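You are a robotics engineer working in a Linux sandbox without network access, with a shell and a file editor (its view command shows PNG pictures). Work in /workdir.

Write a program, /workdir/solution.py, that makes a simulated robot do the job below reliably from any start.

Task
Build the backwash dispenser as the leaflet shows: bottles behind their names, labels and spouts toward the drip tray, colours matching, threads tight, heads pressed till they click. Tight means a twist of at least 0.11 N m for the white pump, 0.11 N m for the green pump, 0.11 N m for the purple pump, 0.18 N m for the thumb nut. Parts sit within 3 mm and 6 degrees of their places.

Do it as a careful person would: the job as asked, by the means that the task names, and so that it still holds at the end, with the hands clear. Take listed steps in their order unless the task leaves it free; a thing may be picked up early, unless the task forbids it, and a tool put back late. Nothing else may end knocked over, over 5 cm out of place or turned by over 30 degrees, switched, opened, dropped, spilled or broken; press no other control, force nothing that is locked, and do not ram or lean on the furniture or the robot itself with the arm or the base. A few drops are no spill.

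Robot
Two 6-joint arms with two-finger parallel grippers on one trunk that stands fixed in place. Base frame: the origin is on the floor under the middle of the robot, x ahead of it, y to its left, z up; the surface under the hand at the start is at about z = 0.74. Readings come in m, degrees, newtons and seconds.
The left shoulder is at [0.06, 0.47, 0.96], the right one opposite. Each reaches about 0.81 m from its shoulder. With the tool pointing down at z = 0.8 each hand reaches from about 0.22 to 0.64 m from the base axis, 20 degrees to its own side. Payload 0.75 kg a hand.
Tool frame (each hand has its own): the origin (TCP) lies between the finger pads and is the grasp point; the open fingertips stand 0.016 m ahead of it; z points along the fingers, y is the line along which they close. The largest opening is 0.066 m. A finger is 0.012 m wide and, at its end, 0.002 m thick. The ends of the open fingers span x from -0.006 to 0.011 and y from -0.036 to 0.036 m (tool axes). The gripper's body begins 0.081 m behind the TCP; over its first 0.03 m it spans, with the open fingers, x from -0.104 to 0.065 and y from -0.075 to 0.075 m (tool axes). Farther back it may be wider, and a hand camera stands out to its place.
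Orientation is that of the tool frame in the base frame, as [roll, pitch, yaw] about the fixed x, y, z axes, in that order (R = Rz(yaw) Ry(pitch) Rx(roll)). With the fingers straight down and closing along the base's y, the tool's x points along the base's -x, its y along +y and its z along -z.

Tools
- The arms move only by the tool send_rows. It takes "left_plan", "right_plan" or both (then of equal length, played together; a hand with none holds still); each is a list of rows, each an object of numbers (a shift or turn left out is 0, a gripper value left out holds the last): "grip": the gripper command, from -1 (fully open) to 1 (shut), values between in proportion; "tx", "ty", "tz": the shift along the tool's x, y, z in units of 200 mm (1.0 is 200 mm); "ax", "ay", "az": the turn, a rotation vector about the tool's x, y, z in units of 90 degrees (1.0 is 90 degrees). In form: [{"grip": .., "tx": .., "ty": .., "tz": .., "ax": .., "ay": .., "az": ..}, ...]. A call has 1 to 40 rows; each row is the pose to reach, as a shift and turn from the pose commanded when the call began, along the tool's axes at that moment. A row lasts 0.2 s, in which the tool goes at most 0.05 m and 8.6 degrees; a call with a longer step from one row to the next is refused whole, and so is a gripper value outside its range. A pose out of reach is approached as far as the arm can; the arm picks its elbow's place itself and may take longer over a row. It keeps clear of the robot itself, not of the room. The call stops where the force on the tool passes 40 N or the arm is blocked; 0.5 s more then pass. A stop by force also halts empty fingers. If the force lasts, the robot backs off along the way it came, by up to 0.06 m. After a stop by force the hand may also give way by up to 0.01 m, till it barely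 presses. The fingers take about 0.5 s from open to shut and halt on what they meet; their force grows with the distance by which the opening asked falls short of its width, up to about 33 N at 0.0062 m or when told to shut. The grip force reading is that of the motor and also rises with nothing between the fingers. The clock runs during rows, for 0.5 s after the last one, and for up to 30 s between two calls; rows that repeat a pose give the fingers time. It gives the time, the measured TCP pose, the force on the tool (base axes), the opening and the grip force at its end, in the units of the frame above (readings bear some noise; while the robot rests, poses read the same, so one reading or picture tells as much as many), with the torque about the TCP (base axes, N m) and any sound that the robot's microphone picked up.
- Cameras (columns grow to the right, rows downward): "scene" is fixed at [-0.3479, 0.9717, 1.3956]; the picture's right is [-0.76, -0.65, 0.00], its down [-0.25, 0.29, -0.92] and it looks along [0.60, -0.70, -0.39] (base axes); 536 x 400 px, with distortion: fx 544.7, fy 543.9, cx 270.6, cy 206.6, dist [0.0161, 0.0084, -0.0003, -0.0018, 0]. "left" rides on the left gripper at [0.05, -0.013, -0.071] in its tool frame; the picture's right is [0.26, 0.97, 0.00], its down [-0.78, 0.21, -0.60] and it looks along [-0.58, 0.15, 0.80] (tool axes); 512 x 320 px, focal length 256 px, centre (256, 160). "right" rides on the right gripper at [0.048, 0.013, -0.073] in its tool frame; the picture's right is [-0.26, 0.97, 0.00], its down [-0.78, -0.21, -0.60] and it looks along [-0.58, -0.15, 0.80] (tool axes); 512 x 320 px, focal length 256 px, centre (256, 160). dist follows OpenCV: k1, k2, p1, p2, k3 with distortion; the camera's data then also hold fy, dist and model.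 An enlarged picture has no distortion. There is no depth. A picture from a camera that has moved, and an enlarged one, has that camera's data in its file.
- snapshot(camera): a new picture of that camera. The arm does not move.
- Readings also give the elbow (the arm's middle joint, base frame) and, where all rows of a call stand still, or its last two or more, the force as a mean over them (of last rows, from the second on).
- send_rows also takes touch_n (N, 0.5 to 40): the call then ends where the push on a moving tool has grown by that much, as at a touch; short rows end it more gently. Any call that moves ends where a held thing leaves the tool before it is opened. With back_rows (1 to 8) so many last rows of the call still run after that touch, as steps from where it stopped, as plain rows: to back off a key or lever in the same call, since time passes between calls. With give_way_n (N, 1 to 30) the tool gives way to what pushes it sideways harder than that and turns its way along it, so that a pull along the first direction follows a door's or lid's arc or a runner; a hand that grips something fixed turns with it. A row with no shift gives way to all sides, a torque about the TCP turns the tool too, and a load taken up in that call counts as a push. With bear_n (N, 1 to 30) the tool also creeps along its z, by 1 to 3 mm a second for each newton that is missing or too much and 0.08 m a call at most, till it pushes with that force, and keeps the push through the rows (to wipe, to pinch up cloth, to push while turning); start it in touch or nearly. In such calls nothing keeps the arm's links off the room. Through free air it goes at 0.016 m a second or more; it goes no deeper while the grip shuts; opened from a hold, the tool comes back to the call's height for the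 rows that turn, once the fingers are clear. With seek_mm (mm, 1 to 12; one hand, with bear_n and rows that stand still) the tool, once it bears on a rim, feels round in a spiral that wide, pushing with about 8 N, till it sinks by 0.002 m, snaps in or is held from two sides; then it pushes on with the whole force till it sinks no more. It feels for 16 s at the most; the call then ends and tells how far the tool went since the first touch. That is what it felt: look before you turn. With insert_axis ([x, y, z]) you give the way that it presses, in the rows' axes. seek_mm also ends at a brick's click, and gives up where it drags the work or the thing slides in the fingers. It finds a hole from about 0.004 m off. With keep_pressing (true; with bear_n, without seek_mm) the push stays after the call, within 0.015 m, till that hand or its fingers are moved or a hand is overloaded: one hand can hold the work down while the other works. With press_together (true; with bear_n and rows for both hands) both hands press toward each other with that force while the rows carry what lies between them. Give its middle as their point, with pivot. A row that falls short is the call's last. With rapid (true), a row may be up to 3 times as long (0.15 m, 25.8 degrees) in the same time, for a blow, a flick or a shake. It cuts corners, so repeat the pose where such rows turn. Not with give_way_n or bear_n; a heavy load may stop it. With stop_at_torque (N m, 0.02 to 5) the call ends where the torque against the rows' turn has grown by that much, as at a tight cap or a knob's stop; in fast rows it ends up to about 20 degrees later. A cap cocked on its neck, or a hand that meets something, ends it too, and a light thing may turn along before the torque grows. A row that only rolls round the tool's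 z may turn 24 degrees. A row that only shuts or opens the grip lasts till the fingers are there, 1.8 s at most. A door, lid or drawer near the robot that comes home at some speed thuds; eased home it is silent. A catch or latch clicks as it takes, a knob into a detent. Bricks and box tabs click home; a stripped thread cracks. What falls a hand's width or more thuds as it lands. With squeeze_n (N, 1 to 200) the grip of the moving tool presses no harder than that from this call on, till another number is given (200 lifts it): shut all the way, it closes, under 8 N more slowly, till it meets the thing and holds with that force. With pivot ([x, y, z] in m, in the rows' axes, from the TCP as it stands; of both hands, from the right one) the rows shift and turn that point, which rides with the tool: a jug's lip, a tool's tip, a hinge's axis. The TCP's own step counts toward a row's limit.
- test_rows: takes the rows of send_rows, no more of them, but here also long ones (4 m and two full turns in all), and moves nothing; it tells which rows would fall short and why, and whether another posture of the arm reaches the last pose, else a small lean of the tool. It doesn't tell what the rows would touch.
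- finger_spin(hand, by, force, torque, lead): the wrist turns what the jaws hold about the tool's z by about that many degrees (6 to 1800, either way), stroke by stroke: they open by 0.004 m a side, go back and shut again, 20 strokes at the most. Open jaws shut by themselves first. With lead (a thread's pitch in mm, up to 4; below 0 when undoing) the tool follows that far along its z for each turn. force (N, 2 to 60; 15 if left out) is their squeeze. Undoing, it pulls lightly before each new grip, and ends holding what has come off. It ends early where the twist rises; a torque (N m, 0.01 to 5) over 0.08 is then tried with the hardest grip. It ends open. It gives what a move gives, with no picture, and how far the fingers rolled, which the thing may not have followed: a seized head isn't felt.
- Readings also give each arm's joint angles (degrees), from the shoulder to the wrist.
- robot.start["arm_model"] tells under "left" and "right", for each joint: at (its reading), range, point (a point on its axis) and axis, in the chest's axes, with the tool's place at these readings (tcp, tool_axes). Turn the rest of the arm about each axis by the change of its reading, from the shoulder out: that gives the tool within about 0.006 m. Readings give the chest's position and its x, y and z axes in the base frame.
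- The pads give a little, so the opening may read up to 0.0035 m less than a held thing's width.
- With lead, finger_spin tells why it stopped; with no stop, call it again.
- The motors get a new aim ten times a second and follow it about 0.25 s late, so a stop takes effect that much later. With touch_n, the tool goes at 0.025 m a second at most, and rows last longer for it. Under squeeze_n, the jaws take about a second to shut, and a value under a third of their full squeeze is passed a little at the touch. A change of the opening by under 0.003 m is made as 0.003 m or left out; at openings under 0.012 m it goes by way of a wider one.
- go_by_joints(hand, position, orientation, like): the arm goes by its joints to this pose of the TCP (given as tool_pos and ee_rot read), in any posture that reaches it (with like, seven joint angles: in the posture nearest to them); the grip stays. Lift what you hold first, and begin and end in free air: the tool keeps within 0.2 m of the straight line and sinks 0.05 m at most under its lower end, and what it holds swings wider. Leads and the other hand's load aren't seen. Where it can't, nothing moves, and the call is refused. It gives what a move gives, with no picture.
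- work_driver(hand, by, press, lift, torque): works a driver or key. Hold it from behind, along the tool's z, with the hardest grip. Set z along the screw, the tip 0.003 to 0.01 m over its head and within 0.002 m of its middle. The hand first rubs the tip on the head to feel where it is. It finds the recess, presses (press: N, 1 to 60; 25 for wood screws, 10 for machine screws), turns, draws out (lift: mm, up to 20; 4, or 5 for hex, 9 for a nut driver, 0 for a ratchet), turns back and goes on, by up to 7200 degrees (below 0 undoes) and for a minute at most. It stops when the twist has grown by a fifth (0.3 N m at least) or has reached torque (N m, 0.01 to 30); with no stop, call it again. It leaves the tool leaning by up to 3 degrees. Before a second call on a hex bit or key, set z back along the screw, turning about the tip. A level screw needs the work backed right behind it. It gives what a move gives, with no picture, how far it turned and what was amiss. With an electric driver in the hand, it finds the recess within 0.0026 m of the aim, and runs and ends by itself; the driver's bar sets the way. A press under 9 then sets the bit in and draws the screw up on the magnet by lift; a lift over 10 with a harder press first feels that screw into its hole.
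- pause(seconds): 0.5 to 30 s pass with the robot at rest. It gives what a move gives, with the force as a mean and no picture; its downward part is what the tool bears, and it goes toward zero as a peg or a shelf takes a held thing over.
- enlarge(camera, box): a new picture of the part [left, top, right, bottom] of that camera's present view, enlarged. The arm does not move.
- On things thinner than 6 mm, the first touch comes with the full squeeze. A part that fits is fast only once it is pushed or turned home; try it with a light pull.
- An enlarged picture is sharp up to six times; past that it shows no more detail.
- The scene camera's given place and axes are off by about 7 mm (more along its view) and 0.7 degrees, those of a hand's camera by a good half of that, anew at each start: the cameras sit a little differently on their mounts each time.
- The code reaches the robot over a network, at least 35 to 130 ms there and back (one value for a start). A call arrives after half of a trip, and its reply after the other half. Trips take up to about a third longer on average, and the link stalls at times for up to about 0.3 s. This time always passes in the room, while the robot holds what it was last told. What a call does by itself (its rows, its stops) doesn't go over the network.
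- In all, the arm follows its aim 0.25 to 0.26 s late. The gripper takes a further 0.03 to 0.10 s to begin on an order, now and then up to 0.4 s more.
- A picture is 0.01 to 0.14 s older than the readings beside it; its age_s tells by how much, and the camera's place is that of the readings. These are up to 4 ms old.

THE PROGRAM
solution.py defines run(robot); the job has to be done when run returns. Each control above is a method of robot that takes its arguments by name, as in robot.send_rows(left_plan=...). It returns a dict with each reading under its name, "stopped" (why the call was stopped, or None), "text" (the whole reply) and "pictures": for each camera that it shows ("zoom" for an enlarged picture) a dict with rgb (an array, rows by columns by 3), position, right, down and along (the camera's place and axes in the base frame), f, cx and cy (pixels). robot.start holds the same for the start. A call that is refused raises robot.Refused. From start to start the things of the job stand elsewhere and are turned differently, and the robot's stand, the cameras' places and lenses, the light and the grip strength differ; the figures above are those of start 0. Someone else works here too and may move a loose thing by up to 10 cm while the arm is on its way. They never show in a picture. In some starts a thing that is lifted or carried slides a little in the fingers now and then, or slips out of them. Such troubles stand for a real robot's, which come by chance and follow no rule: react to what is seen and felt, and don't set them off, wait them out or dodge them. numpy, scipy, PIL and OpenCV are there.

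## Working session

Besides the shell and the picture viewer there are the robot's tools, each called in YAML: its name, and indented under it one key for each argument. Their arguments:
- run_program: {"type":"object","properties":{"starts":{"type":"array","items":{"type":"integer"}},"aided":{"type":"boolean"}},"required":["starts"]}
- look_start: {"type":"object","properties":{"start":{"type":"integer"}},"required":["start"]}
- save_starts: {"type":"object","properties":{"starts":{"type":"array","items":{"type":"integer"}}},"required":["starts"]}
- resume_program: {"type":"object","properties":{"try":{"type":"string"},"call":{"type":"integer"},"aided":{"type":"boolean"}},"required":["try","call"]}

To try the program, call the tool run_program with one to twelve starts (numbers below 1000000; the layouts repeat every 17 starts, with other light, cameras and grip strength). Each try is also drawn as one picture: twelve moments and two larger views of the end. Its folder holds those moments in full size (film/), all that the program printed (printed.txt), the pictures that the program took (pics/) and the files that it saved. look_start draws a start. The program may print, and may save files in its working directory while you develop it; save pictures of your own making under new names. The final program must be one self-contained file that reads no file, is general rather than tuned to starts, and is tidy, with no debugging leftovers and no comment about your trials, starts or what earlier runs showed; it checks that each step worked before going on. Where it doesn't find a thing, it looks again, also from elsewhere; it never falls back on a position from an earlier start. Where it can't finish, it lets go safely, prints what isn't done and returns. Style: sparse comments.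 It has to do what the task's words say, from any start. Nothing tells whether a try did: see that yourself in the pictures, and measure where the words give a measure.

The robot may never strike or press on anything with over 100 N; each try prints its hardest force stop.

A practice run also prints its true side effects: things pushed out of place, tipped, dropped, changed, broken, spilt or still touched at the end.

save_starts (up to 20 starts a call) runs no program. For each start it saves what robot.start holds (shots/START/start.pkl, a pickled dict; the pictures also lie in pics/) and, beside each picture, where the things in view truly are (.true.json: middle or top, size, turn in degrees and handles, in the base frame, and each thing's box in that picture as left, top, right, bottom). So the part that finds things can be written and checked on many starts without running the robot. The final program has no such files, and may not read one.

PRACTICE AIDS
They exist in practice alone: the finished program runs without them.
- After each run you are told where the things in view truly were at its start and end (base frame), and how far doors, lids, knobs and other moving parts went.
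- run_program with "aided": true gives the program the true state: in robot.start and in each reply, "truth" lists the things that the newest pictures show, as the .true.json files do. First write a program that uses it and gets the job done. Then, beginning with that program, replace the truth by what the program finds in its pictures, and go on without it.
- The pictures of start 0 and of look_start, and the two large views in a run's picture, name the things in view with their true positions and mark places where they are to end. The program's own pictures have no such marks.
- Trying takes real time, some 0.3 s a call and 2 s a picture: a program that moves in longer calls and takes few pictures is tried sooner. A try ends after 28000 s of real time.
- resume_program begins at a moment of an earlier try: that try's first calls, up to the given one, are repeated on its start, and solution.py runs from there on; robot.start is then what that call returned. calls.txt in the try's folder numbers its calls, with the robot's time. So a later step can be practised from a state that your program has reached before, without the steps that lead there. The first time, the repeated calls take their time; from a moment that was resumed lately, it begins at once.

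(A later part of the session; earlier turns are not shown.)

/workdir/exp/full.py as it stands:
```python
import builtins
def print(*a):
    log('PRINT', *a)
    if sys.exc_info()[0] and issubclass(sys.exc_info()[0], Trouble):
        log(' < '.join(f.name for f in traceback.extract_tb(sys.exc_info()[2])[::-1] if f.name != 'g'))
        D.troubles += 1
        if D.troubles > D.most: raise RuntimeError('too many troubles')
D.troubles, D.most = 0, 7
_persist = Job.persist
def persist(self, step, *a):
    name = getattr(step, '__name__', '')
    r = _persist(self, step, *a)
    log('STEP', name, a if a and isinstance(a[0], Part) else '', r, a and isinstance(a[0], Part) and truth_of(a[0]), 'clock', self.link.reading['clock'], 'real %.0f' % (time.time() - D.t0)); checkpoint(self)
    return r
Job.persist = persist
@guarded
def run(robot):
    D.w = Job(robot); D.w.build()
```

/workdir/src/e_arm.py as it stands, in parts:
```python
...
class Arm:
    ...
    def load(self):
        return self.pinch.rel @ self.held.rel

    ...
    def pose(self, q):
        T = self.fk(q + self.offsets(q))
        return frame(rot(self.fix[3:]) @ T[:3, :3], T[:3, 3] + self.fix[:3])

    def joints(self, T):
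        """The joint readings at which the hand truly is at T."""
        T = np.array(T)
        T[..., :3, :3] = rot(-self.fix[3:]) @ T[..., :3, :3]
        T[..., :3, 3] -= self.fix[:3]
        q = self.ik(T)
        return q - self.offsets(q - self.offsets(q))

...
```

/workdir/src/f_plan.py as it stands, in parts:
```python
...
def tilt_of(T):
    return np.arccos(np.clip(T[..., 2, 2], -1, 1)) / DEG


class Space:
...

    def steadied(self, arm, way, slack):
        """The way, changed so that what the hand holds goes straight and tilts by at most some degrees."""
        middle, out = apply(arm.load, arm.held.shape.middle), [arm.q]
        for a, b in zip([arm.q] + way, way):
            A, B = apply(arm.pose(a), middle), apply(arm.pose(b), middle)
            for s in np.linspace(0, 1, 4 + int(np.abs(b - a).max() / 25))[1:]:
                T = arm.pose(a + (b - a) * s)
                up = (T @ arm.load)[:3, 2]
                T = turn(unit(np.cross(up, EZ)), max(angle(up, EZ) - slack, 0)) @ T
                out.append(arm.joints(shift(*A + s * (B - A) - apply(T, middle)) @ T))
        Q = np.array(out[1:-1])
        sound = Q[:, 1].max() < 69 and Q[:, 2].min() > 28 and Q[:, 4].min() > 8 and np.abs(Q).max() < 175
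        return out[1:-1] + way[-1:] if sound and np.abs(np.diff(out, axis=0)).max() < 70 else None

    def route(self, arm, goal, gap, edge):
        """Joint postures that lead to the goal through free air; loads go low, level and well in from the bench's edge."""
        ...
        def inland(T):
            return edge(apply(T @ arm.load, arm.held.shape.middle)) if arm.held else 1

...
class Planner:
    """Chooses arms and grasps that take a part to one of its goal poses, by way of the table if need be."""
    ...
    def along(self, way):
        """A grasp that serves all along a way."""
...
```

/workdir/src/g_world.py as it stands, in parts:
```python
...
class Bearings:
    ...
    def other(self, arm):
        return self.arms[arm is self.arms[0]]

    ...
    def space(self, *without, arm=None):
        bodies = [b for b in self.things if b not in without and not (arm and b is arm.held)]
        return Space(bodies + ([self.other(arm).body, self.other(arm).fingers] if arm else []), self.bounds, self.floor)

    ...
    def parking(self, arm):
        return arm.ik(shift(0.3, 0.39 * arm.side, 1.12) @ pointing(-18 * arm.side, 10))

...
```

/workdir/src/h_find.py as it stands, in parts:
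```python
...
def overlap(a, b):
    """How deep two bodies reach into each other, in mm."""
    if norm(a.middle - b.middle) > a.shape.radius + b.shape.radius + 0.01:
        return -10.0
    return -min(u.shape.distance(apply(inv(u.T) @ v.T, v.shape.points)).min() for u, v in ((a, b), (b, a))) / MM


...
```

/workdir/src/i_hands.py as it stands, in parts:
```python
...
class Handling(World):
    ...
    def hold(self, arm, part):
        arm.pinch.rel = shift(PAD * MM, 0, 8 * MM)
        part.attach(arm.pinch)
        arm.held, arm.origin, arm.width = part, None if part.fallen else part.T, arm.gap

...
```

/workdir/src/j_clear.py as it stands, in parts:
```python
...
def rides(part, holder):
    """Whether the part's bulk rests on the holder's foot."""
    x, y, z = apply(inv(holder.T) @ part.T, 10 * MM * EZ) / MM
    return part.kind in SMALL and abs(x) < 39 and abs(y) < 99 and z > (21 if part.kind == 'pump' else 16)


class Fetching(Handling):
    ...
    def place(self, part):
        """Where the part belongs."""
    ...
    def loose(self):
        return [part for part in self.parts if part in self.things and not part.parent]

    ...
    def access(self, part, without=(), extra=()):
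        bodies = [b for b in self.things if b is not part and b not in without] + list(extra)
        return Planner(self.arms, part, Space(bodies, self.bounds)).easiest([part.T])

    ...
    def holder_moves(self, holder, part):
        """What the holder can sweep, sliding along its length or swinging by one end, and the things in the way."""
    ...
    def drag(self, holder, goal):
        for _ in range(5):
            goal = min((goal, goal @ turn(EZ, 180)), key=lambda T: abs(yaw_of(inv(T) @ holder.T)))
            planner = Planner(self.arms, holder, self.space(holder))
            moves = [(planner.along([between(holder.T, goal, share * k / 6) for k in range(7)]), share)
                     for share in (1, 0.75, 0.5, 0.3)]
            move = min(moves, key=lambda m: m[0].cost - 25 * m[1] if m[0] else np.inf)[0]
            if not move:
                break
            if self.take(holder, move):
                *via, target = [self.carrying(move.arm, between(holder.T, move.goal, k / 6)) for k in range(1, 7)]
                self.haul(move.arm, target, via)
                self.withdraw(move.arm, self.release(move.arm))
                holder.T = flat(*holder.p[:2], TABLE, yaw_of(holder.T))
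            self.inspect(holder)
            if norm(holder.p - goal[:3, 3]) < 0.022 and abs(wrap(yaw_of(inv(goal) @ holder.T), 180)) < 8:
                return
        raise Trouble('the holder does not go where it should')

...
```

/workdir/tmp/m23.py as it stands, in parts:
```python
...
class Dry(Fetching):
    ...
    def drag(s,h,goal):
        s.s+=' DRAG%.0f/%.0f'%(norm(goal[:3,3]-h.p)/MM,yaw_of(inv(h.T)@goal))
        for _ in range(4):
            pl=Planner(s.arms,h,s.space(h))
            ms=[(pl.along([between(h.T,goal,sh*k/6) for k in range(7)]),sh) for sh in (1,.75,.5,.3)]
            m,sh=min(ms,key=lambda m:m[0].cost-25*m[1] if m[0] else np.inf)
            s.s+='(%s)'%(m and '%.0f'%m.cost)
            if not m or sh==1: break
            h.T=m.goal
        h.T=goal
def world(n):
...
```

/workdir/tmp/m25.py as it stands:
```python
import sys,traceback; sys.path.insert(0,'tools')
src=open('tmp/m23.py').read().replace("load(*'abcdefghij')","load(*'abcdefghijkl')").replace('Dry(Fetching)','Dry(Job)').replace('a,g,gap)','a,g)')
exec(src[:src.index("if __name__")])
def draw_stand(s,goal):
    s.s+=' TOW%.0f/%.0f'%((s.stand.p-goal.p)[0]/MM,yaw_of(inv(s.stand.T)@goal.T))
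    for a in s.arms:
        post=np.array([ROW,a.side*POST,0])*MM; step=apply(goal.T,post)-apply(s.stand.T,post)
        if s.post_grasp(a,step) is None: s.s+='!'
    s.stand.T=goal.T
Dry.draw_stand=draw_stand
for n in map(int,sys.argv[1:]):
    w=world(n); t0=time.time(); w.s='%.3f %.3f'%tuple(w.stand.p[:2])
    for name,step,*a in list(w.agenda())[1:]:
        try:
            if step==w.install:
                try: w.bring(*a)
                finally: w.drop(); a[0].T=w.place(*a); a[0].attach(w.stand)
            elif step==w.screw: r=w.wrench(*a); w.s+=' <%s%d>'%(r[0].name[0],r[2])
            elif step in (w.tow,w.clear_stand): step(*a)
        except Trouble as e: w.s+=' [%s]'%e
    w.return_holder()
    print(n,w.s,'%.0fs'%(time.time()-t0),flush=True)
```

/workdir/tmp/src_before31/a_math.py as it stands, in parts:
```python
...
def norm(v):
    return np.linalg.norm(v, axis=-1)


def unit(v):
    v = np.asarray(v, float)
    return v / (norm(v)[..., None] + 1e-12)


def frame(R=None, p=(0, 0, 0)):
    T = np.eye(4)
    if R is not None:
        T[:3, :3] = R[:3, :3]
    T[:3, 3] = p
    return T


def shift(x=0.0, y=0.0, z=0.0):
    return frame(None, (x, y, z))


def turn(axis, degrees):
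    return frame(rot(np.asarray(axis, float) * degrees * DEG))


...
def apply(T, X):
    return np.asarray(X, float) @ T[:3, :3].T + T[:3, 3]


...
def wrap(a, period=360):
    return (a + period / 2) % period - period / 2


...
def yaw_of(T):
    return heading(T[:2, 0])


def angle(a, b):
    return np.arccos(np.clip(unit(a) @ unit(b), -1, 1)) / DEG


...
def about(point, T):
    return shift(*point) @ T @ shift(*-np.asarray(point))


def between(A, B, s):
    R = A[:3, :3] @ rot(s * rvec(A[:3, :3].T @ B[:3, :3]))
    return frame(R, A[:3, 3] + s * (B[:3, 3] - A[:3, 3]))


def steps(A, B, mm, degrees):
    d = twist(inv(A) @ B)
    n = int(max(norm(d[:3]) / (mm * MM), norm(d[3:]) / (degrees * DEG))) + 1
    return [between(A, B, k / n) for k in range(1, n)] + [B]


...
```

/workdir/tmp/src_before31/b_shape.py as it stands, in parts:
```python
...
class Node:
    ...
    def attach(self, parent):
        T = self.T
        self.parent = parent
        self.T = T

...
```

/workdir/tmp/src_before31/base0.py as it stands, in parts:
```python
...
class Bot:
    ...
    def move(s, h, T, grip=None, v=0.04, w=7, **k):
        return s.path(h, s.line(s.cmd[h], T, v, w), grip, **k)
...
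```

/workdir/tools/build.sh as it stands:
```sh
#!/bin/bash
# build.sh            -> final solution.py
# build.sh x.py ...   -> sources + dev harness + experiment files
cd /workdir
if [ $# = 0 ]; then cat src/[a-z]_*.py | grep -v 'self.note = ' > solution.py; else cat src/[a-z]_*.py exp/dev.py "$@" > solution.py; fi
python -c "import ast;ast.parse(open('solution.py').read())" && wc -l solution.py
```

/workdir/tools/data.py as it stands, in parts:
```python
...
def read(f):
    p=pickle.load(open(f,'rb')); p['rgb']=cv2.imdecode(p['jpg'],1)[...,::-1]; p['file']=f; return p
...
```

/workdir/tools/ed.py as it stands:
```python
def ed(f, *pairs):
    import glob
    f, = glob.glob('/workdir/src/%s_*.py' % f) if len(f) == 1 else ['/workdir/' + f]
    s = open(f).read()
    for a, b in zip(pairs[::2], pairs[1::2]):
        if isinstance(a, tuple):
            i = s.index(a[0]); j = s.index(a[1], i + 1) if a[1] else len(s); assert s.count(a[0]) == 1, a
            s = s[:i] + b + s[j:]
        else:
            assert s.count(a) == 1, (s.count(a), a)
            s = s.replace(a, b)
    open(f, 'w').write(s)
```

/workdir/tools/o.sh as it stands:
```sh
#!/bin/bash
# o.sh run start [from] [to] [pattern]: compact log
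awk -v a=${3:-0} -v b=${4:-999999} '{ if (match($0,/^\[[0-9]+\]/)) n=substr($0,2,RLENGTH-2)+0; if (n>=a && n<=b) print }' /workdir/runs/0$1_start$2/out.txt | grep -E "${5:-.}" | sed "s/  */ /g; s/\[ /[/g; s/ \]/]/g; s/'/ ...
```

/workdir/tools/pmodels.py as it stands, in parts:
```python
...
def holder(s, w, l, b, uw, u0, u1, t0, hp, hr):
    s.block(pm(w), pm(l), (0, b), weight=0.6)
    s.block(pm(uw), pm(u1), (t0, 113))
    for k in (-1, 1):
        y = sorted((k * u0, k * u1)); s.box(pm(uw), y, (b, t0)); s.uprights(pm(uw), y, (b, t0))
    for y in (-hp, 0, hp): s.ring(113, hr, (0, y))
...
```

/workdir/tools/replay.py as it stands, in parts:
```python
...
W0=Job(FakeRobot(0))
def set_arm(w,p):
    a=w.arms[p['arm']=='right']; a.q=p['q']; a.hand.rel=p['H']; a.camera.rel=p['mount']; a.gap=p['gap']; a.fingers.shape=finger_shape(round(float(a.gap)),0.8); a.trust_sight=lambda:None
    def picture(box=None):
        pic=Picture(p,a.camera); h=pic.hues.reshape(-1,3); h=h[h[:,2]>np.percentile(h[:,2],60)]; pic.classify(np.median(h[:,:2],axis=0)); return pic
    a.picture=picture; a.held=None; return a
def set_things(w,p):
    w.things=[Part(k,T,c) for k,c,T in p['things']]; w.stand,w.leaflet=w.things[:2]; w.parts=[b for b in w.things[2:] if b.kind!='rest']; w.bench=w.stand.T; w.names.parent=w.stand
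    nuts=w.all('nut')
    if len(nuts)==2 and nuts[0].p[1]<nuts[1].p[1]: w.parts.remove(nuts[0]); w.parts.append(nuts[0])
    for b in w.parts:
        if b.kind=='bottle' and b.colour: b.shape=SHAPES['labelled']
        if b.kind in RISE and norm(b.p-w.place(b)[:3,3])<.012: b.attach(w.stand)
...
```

View /workdir/tmp/a.png

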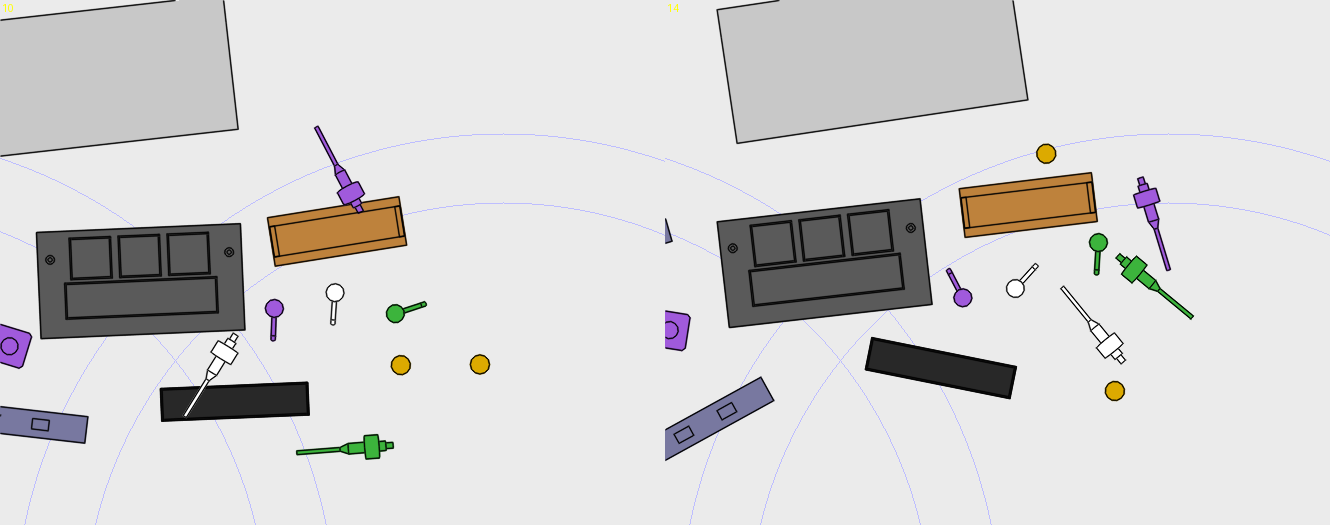

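```bash
cd /workdir && cat > tmp/m34.py <<'E'
import sys; A=sys.argv[1:]; sys.argv=sys.argv[:1]
exec(open('tmp/m25.py').read())
for n in map(int,A):
    w=world(n); holder,=w.all('holder')
    for p in w.parts:
        if p.kind in('tray','grid','bottle','bar'): p.T=w.place(p); p.attach(w.stand)
    for part in w.loose():
        if part is holder: continue
        others=[b for b in w.loose() if b is not holder]
        c0,c1=w.access(part,w.loose())[0],w.access(part,others)[0]
        if c1<c0+4: continue
        print(n,part,'%.1f %.1f'%(c0,c1),rides(part,holder),'ov %.1f'%overlap(part,holder),ps(part.T),ps(holder.T),w.bounds); home=part.T; pl=Planner(w.arms,holder,w.space(*w.loose()))
        for swept,hit in list(w.holder_moves(holder,part)):
            if len(swept)==1: print()
            motion=swept[-1].T@inv(holder.T)
            if rides(part,holder): part.T=motion@home
            c=w.access(part,w.loose(),swept[-2:])[0]; part.T=home
            m=pl.along([holder.T]+[s.T for s in swept]) if c<np.inf else None
            print('%d:%.0f/%s'%(len(swept),c,m and '%.0f'%m.cost),end=' ')
        print()
E
OMP_NUM_THREADS=1 python tmp/m34.py 10; W=200 tools/o.sh 31 78 960 1200 "plan|drag|haul|PRINT|recheck|take|STEP"
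```

```text
10 purple pump 0.4 inf False ov -1.1 [ 682.9 -246.4  753.7] yaw -150.2 tilt 81.6 [ 620.  -230.9  740. ] yaw 9.1 tilt 0.0 (np.float64(-0.5787), np.float64(0.7495975729741042))

1:inf/None 2:inf/None 3:inf/None 4:inf/None 5:inf/None 6:inf/None 7:inf/None 8:inf/None 9:inf/None 10:20/11 11:11/None 12:2/None 13:0/None 14:0/None 
1:inf/None 
1:inf/None 2:inf/None 3:inf/None 4:inf/None 5:inf/None 6:inf/None 7:inf/None 8:inf/None 9:10/9 
1:inf/None 2:inf/None 3:inf/None 
[963] STEP screw (green pump,) True ([0.579, 0.046, 0.833], [0.764, 0.903], -149.0, 0) clock 1456.2 real 1561
[970] take (True, holder, gap 7.9 of 7.4, [-1.3 -0.04 1.56] mm [-0.06 -0.09 0.07] deg)
[970] PRINT Trouble: the right arm cannot get there.
[970] slide < haul < drag < shift_holder < uncover < fetch < bring < install < persist
[979] take (True, holder, gap 7.9 of 7.4, [0.51 -0.58 0.17] mm [0.18 0.09 0.28] deg)
[979] PRINT Trouble: the right arm cannot get there.
[979] slide < haul < drag < shift_holder < uncover < fetch < bring < install < persist
[988] take (True, holder, gap 7.9 of 7.4, [0.9 -0.22 0.84] mm [0.11 -0.15 -0.03] deg)
[988] PRINT Trouble: the right arm cannot get there.
[988] slide < haul < drag < shift_holder < uncover < fetch < bring < install < persist
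[997] take (True, holder, gap 7.9 of 7.4, [0.69 -0.57 -0.39] mm [0.11 0.01 -0.03] deg)
[997] PRINT Trouble: the right arm cannot get there.
[997] slide < haul < drag < shift_holder < uncover < fetch < bring < install < persist
[1000] STEP install (purple pump,) False ([0.708, -0.241, 0.752], [0.719, 0.785], -57.0, 82) clock 1515.0 real 1597
[1000] PRINT Not done: fitting the purple pump, and the steps after it.
[1003] recheck (True, holder, False, [619.9 -237.3 740.4] yaw 8.6 tilt 0.2)
[1003] STEP return_holder True () clock 1521.1 real 1601
[1007] STEP rest True () clock 1527.3 real 1603
```

```bash
cd /workdir && cat > tmp/ed35.py <<'E'
from ed import ed
ed('j', """        slides = [[shift(y=side * d) for d in np.arange(0.02, 0.3, 0.02)] for side in pm(1)]
""", """        slides = [[about(r * EX, turn(EZ, side * d / r / DEG)) for d in np.arange(0.02, 0.3, 0.02)]
                  for side in pm(1) for r in np.sign(-holder.T[0, 0]) * np.array([100, 0.6, 0.3])]
""", "[False] * 2 + [not", "[False] * 6 + [not",
"""        for _ in range(5):
            goal = min((goal, goal @ turn(EZ, 180)), key=lambda T: abs(yaw_of(inv(T) @ holder.T)))
""", """        for _ in range(6):
            goal = min((goal, goal @ turn(EZ, 180)), key=lambda T: abs(yaw_of(inv(T) @ holder.T)))
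            if norm(holder.p - goal[:3, 3]) < 0.018 and abs(yaw_of(inv(goal) @ holder.T)) < 8:
                return
""", """            if norm(holder.p - goal[:3, 3]) < 0.022 and abs(wrap(yaw_of(inv(goal) @ holder.T), 180)) < 8:
                return
""", "")
E
PYTHONPATH=tools python tmp/ed35.py; (OMP_NUM_THREADS=1 python tmp/m34.py 10 1 > tmp/o3.txt &  OMP_NUM_THREADS=1 python tmp/m34.py 14 9; wait; cat tmp/o3.txt) | sed 's/[0-9]*:inf\/None //g'
```

```text
14 nut 2.4 inf False ov -21.3 [ 731. -294.  740.] yaw 107.0 tilt 0.0 [ 657.6 -268.3  740. ] yaw 6.9 tilt 0.0 (np.float64(-0.6340505474167631), np.float64(0.7225589974275664))




11:3/7 12:2/7 13:2/7 
11:3/2 12:2/2 13:2/2 
11:3/1 12:2/1 13:2/1 14:2/1 

7:5/7 8:3/7 9:2/7 


9 purple pump 0.9 inf True ov 1.2 [ 629.9 -179.2  764.2] yaw -101.8 tilt 74.1 [ 595.1 -254.8  739.9] yaw -1.6 tilt 0.1 (np.float64(-0.5496916543301502), np.float64(0.7506275906421335))




4:18/1 5:13/1 6:10/1 7:9/1 8:8/1 9:7/1 10:6/1 11:6/2 12:6/2 13:6/4 
6:21/1 7:20/1 8:16/1 9:13/1 10:12/1 11:11/1 12:10/1 13:8/1 
12:28/1 13:17/1 14:13/1 

8:16/3 9:11/6 
3:9/6 4:4/None 5:3/None 6:3/None 7:3/None 8:3/None 9:3/None 
4:11/None 5:7/None 6:4/None 7:3/None 8:3/None 9:3/None 
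10 purple pump 0.4 inf False ov -1.1 [ 682.9 -246.4  753.7] yaw -150.2 tilt 81.6 [ 620.  -230.9  740. ] yaw 9.1 tilt 0.0 (np.float64(-0.5787), np.float64(0.7495975729741042))




10:20/11 11:11/None 12:2/None 13:0/None 14:0/None 
10:20/1 11:3/1 12:1/1 13:0/1 14:0/1 
10:20/1 11:2/1 12:0/1 13:0/1 14:0/1 
9:10/9 

1 purple pump 6.9 12.5 True ov 3.8 [ 728.8 -191.5  763.3] yaw 102.0 tilt 76.0 [ 700.4 -185.9  739.9] yaw 5.4 tilt 0.0 (np.float64(-0.5302039895369848), np.float64(0.8025820999043343))

1:10/1 2:9/1 


5:16/3 7:12/3 8:10/4 9:8/6 10:7/6 11:7/6 
1:12/1 2:12/2 3:12/2 
1:10/1 2:8/1 3:7/1 4:6/1 5:5/1 6:5/1 7:5/1 8:5/1 9:5/1 10:5/1 11:5/1 12:6/1 13:6/1 14:6/1 
1:7/1 
1:6/1 2:6/1 3:8/1 
2:6/2 3:5/2 4:5/5 5:7/None 
2:9/4 
```

```bash
cd /workdir && cat > tmp/ed36.py <<'E'
from ed import ed
ed('a', """def steps(A, B""", '''def glide(A, B, s):
    """The pose a share of the way along the level arc from A to B."""
    a = yaw_of(B @ inv(A))
    chord = apply(turn(EZ, (s - 1) * a / 2), (B - A)[:3, 3]) * s * np.sinc(s * a / 360) / np.sinc(a / 360)
    return frame(turn(EZ, s * a) @ A, A[:3, 3] + chord)


def steps(A, B''')
ed('j', "[between(holder.T, goal, share", "[glide(holder.T, goal, share", "between(holder.T, move.goal", "glide(holder.T, move.goal")
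ed('tmp/m23.py', "between(h.T,goal", "glide(h.T,goal")
E
PYTHONPATH=tools python tmp/ed36.py; cat tools/common.py tools/replay.py | head -80; cat tools/fake.py | head -50
```

```text
import pickle, glob, sys, os, time
sys.path.insert(0,'/workdir/tools')
from pm import mont
def load(*names):
    g = sys._getframe(1).f_globals
    for n in names:
        for f in sorted(glob.glob('/workdir/src/%s_*.py' % n)):
            exec(compile(open(f).read(), f, 'exec'), g)
    exec(compile(open('/workdir/tools/viz.py').read(), 'viz', 'exec'), g)
"""exec: replays logged sight() calls"""
import sys,re; sys.path.insert(0,'/workdir/tools')
from common import *; load(*'abcdefghijkl'); exec(open('/workdir/tools/data.py').read())
def sights(dirs):
    for d in dirs:
        kind=None
        for l in open(d+'/out.txt'):
            m=re.match(r'\[(\d+)\] (sight|plan ==== (?:white |green |purple )?(\w+))',l)
            if m and m[3]: kind=m[3]
            elif m: yield d,int(m[1]),kind
W0=Job(FakeRobot(0))
def set_arm(w,p):
    a=w.arms[p['arm']=='right']; a.q=p['q']; a.hand.rel=p['H']; a.camera.rel=p['mount']; a.gap=p['gap']; a.fingers.shape=finger_shape(round(float(a.gap)),0.8); a.trust_sight=lambda:None
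    def picture(box=None):
        pic=Picture(p,a.camera); h=pic.hues.reshape(-1,3); h=h[h[:,2]>np.percentile(h[:,2],60)]; pic.classify(np.median(h[:,:2],axis=0)); return pic
    a.picture=picture; a.held=None; return a
def set_things(w,p):
    w.things=[Part(k,T,c) for k,c,T in p['things']]; w.stand,w.leaflet=w.things[:2]; w.parts=[b for b in w.things[2:] if b.kind!='rest']; w.bench=w.stand.T; w.names.parent=w.stand
    nuts=w.all('nut')
    if len(nuts)==2 and nuts[0].p[1]<nuts[1].p[1]: w.parts.remove(nuts[0]); w.parts.append(nuts[0])
    for b in w.parts:
        if b.kind=='bottle' and b.colour: b.shape=SHAPES['labelled']
        if b.kind in RISE and norm(b.p-w.place(b)[:3,3])<.012: b.attach(w.stand)
def stage_sight(d,n,kind):
    w=W0; z=glob.glob(d+'/p%05dz.pkl'%n); k=n-len(z); own,obs=read(d+'/p%05dw.pkl'%k),read(d+'/p%05dw.pkl'%(k-1))
    arm,other=set_arm(w,own),set_arm(w,obs); set_things(w,own); Z=[read(f) for f in z]
    other.enlarge=lambda *a:[Picture(p,other.camera) for p in Z]
    if own['held']:
        part=w.things[own['held']]; w.hold(arm,part)
    else: part=min(w.all(kind),key=lambda b:norm(b.middle-apply(arm.hand.T,(0,0,.06))))
    if part.kind=='nut' and norm((part.p-w.place(part)[:3,3])[:2])>.1: b=w.all('nut')[0]; w.parts.remove(b); w.parts.append(b)
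    goal=min(w.goals(part),key=lambda T:norm(rvec(inv(T)@part.T)))
    truth=[t for p in [own,obs]+Z for t in p['truth'] or []]
    return w,arm,part,w.seat(part,goal),truth
def error(w,part,truth):
    T=[t for t in truth if kind_of(t['name'])==part.kind and part.colour in (None,colour_of(t['name']))]; S=[t for t in truth if 'stand' in t['name']]
    if not T or not S: return None
    t=min(T,key=lambda t:norm(t['centre']-part.middle)); P=frame(w.stand.T,(*S[0]['centre'][:2],TABLE))@inv(w.stand.T)@part.T
    return np.r_[(apply(P,part.shape.middle)-t['centre'])/MM,tilt_of(P)-t['tilt']]
import json
class FakeRobot:
    class Refused(Exception): pass
    def __init__(s, n): s.start = pickle.load(open('/workdir/shots/%d/start.pkl' % n, 'rb'))
def truth_of(n):
    T = {}
    for f in glob.glob('/workdir/shots/%d/pics/*.true.json' % n):
        for t in json.load(open(f))['things']: T[t['name'], tuple(t['centre'])] = t
    for rec in pickle.load(open('/workdir/tools/views.pkl', 'rb')):
        if rec['dir'].endswith('start%d' % n):
            for t in rec['truth']:
                if 'nut' in t['name'] or t['name'] not in [k[0] for k in T]: T[t['name'], tuple(t['centre'])] = t
    return list(T.values())
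```

```bash
cd /workdir && cat > tmp/m35.py <<'E'
exec(open('/workdir/tools/replay.py').read())
for d in sys.argv[1:]:
    F=sorted(glob.glob(d+'/p*w.pkl')); P=[pickle.load(open(f,'rb')) for f in F]; out=[]
    for f,a,b in zip(F,P,P[1:]):
        if a['held'] and a['held']==b['held'] and a['arm']==b['arm'] and norm(a['H'][:3,3]-b['H'][:3,3])>.07:
            w=W0; arm=set_arm(w,a); set_things(w,a); w.floor=TABLE; w.bounds=(-.6,.75); o=w.other(arm); o.q=w.parking(o); o.hand.rel=o.fk(o.q)
            arm.errors=np.r_[arm.ik(a['H'])-a['q'],0,0,0]; part=w.things[a['held']]; w.hold(arm,part)
            t=time.time()
            try: way=w.space(arm=arm).route(arm,arm.joints(b['H']),round(float(arm.gap)),w.inland)
            except Trouble as e: out.append('%s %s FAIL'%(f[-10:-5],part.kind)); continue
            T=np.array([arm.pose(p+(q-p)*s)@arm.load for p,q in zip([arm.q]+way,way) for s in np.linspace(0,1,8)]); M=T[:,:3,:3]@part.shape.middle+T[:,:3,3]
            out.append('%s z%.0f t%.0f e%.0f %.0fs'%(part.kind[:3],(M[:,2].max()-TABLE)/MM,tilt_of(T).max(),w.inland(M).min()/MM,time.time()-t))
    print(d,' | '.join(out))
E
export OMP_NUM_THREADS=1; (python tmp/m35.py runs/031_start{68,76,72,78} & python tmp/m35.py runs/031_start{79,81,69,82}; wait)
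```

```text
runs/031_start68 pum z78 t99 e137 0s | tra z58 t32 e96 0s | gri z62 t3 e82 0s | gri z104 t1 e92 0s | bot z214 t31 e151 0s | bot z218 t2 e226 7s | bot z108 t1 e85 0s | bot z175 t2 e87 5s | bar z199 t4 e155 0s | nut z58 t10 e67 0s | nut z167 t1 e120 0s | nut z195 t10 e-5 0s | pum z265 t93 e91 0s | pum z284 t88 e-25 0s | pum z442 t89 e44 0s | hea z254 t47 e107 2s | hea z232 t11 e103 0s | hea z252 t3 e186 0s | hea z137 t4 e134 0s | hea z198 t3 e131 0s
runs/031_start76 pum z71 t87 e52 0s | tra z91 t4 e116 0s | gri z210 t10 e85 0s | bot z414 t10 e164 1s | bot z426 t10 e143 1s | bot z222 t11 e159 9s | bar z213 t2 e298 0s | nut z57 t2 e84 0s | nut z228 t3 e88 0s | nut z180 t10 e65 0s | pum z64 t86 e71 0s | pum z212 t87 e72 0s | pum z144 t87 e69 0s | pum z246 t89 e71 0s | pum z255 t83 e54 0s | hea z57 t3 e92 0s | hea z238 t10 e84 0s | hea z57 t1 e79 0s | hea z228 t10 e79 0s | hea z59 t2 e79 0s | hea z261 t2 e78 0s
runs/031_start72 tra z147 t10 e111 1s
runs/031_start78 pum z67 t91 e87 0s | tra z94 t3 e94 0s | gri z121 t10 e79 0s | bot z167 t7 e188 0s | bot z274 t10 e88 0s | bot z222 t1 e175 7s | bar z194 t11 e274 0s | nut z59 t3 e84 0s | nut z225 t2 e86 0s | nut z194 t10 e134 0s | pum z249 t89 e21 0s
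runs/031_start79 tra z96 t1 e119 0s | gri z232 t2 e75 0s | bot z107 t10 e89 0s | bot z158 t1 e87 0s | bot z201 t3 e68 0s | bot z145 t6 e86 0s | bot z213 t1 e174 9s | bar z190 t4 e207 0s | pum z71 t92 e30 0s | nut z197 t11 e55 0s | nut z161 t5 e55 0s | pum z215 t77 e2 0s | pum z266 t89 e150 0s | pum z257 t84 e59 1s | pum z438 t86 e53 0s | hea z58 t1 e162 0s | hea z239 t8 e162 0s | hea z234 t10 e215 0s | hea z225 t5 e121 1s
runs/031_start81 pum z68 t93 e61 0s | tra z96 t1 e83 0s | gri z96 t10 e86 0s | bot z440 t10 e129 1s | bot z290 t10 e120 1s | bot z214 t9 e106 9s | bar z209 t2 e286 0s | pum z262 t85 e59 0s | nut z390 t24 e115 1s | nut z165 t1 e120 0s | nut z192 t10 e99 0s | pum z281 t81 e88 0s | pum z245 t89 e137 0s | pum z252 t90 e67 0s | hea z62 t2 e110 0s | hea z201 t2 e101 0s | hea z56 t1 e147 0s | hea z235 t11 e146 0s | hea z57 t2 e81 0s | hea z258 t1 e62 0s
runs/031_start69 pum z224 t89 e55 0s | tra z55 t2 e120 0s | gri z115 t10 e82 0s | bot z406 t10 e115 1s | bot z498 t10 e106 1s | bot z218 t4 e215 8s | bar z210 t3 e259 0s | nut z57 t10 e115 0s | nut z170 t1 e116 0s | nut z194 t10 e118 0s | pum z312 t88 e133 0s
runs/031_start82 tra z95 t3 e109 0s | gri z94 t18 e62 0s | bot z109 t1 e86 0s | bot z147 t7 e85 0s | bot z450 t10 e137 1s | bot z426 t10 e163 10s | bar z215 t2 e238 0s | pum z209 t102 e123 0s
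```

```bash
cd /workdir && cat > tmp/ed37.py <<'E'
from ed import ed
ed('f', ("    def steadied(self, arm, way, slack):", "        Q = np.array(out[1:-1])"), '''    def steadied(self, arm, way, slack):
        """The way, changed so that what the hand holds goes low and straight and tilts by at most some degrees."""
        middle, out = apply(arm.load, arm.held.shape.middle), [arm.q]
        X = np.array([apply(arm.pose(q), middle) for q in [arm.q] + way])
        X[:, 2] = np.minimum(X[:, 2], max(X[0, 2], X[-1, 2], TABLE + 0.25) + 0.01)
        for a, b, A, B in zip([arm.q] + way, way, X, X[1:]):
            for s in np.linspace(0, 1, 4 + int(np.abs(b - a).max() / 25))[1:]:
                T = arm.pose(a + (b - a) * s)
                up = (T @ arm.load)[:3, 2]
                T = turn(unit(np.cross(up, EZ)), max(angle(up, EZ) - slack, 0)) @ T
                out.append(arm.joints(shift(*A + s * (B - A) - apply(T, middle)) @ T))
''')
E
PYTHONPATH=tools python tmp/ed37.py; export OMP_NUM_THREADS=1; (python tmp/m35.py runs/031_start{68,76,72,78} & python tmp/m35.py runs/031_start{79,81,69,82}; wait) | sed 's/ 0s//g'
```

```text
runs/031_start68 pum z78 t99 e137 | tra z58 t32 e96 | gri z62 t3 e82 | gri z104 t1 e92 | bot z214 t31 e151 | bot z218 t2 e226 6s | bot z108 t1 e85 | bot z175 t2 e87 5s | bar z199 t4 e155 | nut z58 t10 e67 | nut z167 t1 e120 | nut z195 t10 e-5 | pum z260 t93 e91 | pum z260 t88 e-25 | pum z260 t89 e44 | hea z254 t47 e107 2s | hea z232 t11 e103 | hea z252 t3 e186 | hea z137 t4 e134 | hea z198 t3 e131
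runs/031_start76 pum z71 t87 e52 | tra z91 t4 e116 | gri z210 t10 e85 | bot z261 t10 e164 1s | bot z260 t10 e143 | bot z222 t11 e159 9s | bar z213 t2 e298 | nut z57 t2 e84 | nut z228 t3 e88 | nut z180 t10 e65 | pum z64 t86 e71 | pum z212 t87 e72 | pum z144 t87 e69 | pum z246 t89 e71 | pum z255 t83 e54 | hea z57 t3 e92 | hea z238 t10 e84 | hea z57 t1 e79 | hea z228 t10 e79 | hea z59 t2 e79 | hea z260 t2 e78
runs/031_start72 tra z147 t10 e111
runs/031_start78 pum z67 t91 e87 | tra z94 t3 e94 | gri z121 t10 e79 | bot z167 t7 e188 | bot z260 t10 e88 | bot z222 t1 e175 8s | bar z194 t11 e274 | nut z59 t3 e84 | nut z225 t2 e86 | nut z194 t10 e134 | pum z249 t89 e21
runs/031_start79 tra z96 t1 e119 | gri z232 t2 e75 | bot z107 t10 e89 | bot z158 t1 e87 | bot z201 t3 e68 | bot z145 t6 e86 | bot z213 t1 e174 9s | bar z190 t4 e207 | pum z71 t92 e30 | nut z197 t11 e55 | nut z161 t5 e55 | pum z215 t77 e2 | pum z260 t89 e150 | pum z257 t84 e59 1s | pum z260 t86 e53 | hea z58 t1 e162 | hea z239 t8 e162 | hea z234 t10 e215 | hea z225 t5 e121
runs/031_start81 pum z68 t93 e61 | tra z96 t1 e83 | gri z96 t10 e86 | bot z246 t9 e176 1s | bot z261 t10 e120 1s | bot z214 t9 e106 9s | bar z209 t2 e286 | pum z260 t85 e59 | nut z390 t24 e115 1s | nut z165 t1 e120 | nut z192 t10 e99 | pum z260 t81 e88 | pum z245 t89 e137 | pum z252 t90 e67 | hea z62 t2 e110 | hea z201 t2 e101 | hea z56 t1 e147 | hea z235 t11 e146 | hea z57 t2 e81 | hea z258 t1 e62
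runs/031_start69 pum z224 t89 e55 | tra z55 t2 e120 | gri z115 t10 e82 | bot z260 t10 e160 1s | bot z261 t30 e121 1s | bot z218 t4 e215 10s | bar z210 t3 e259 | nut z57 t10 e115 | nut z170 t1 e116 | nut z194 t10 e118 | pum z260 t88 e133
runs/031_start82 tra z95 t3 e109 | gri z94 t18 e62 | bot z109 t1 e86 | bot z147 t7 e85 | bot z260 t10 e137 | bot z260 t10 e163 11s | bar z215 t2 e238 | pum z209 t102 e123
```

```bash
cd /workdir && free -m; cat /sys/fs/cgroup/memory.max; df -h . | tail -1; tools/build.sh exp/spies.py exp/full.py
```

```text
               total        used        free      shared  buff/cache   available
Mem:            3984         334        3310          13         596        3650
Swap:              0           0           0
/dev/vda        252G  5.1G   77G   7% /
2790 solution.py
cat: /sys/fs/cgroup/memory.max: No such file or directory
```

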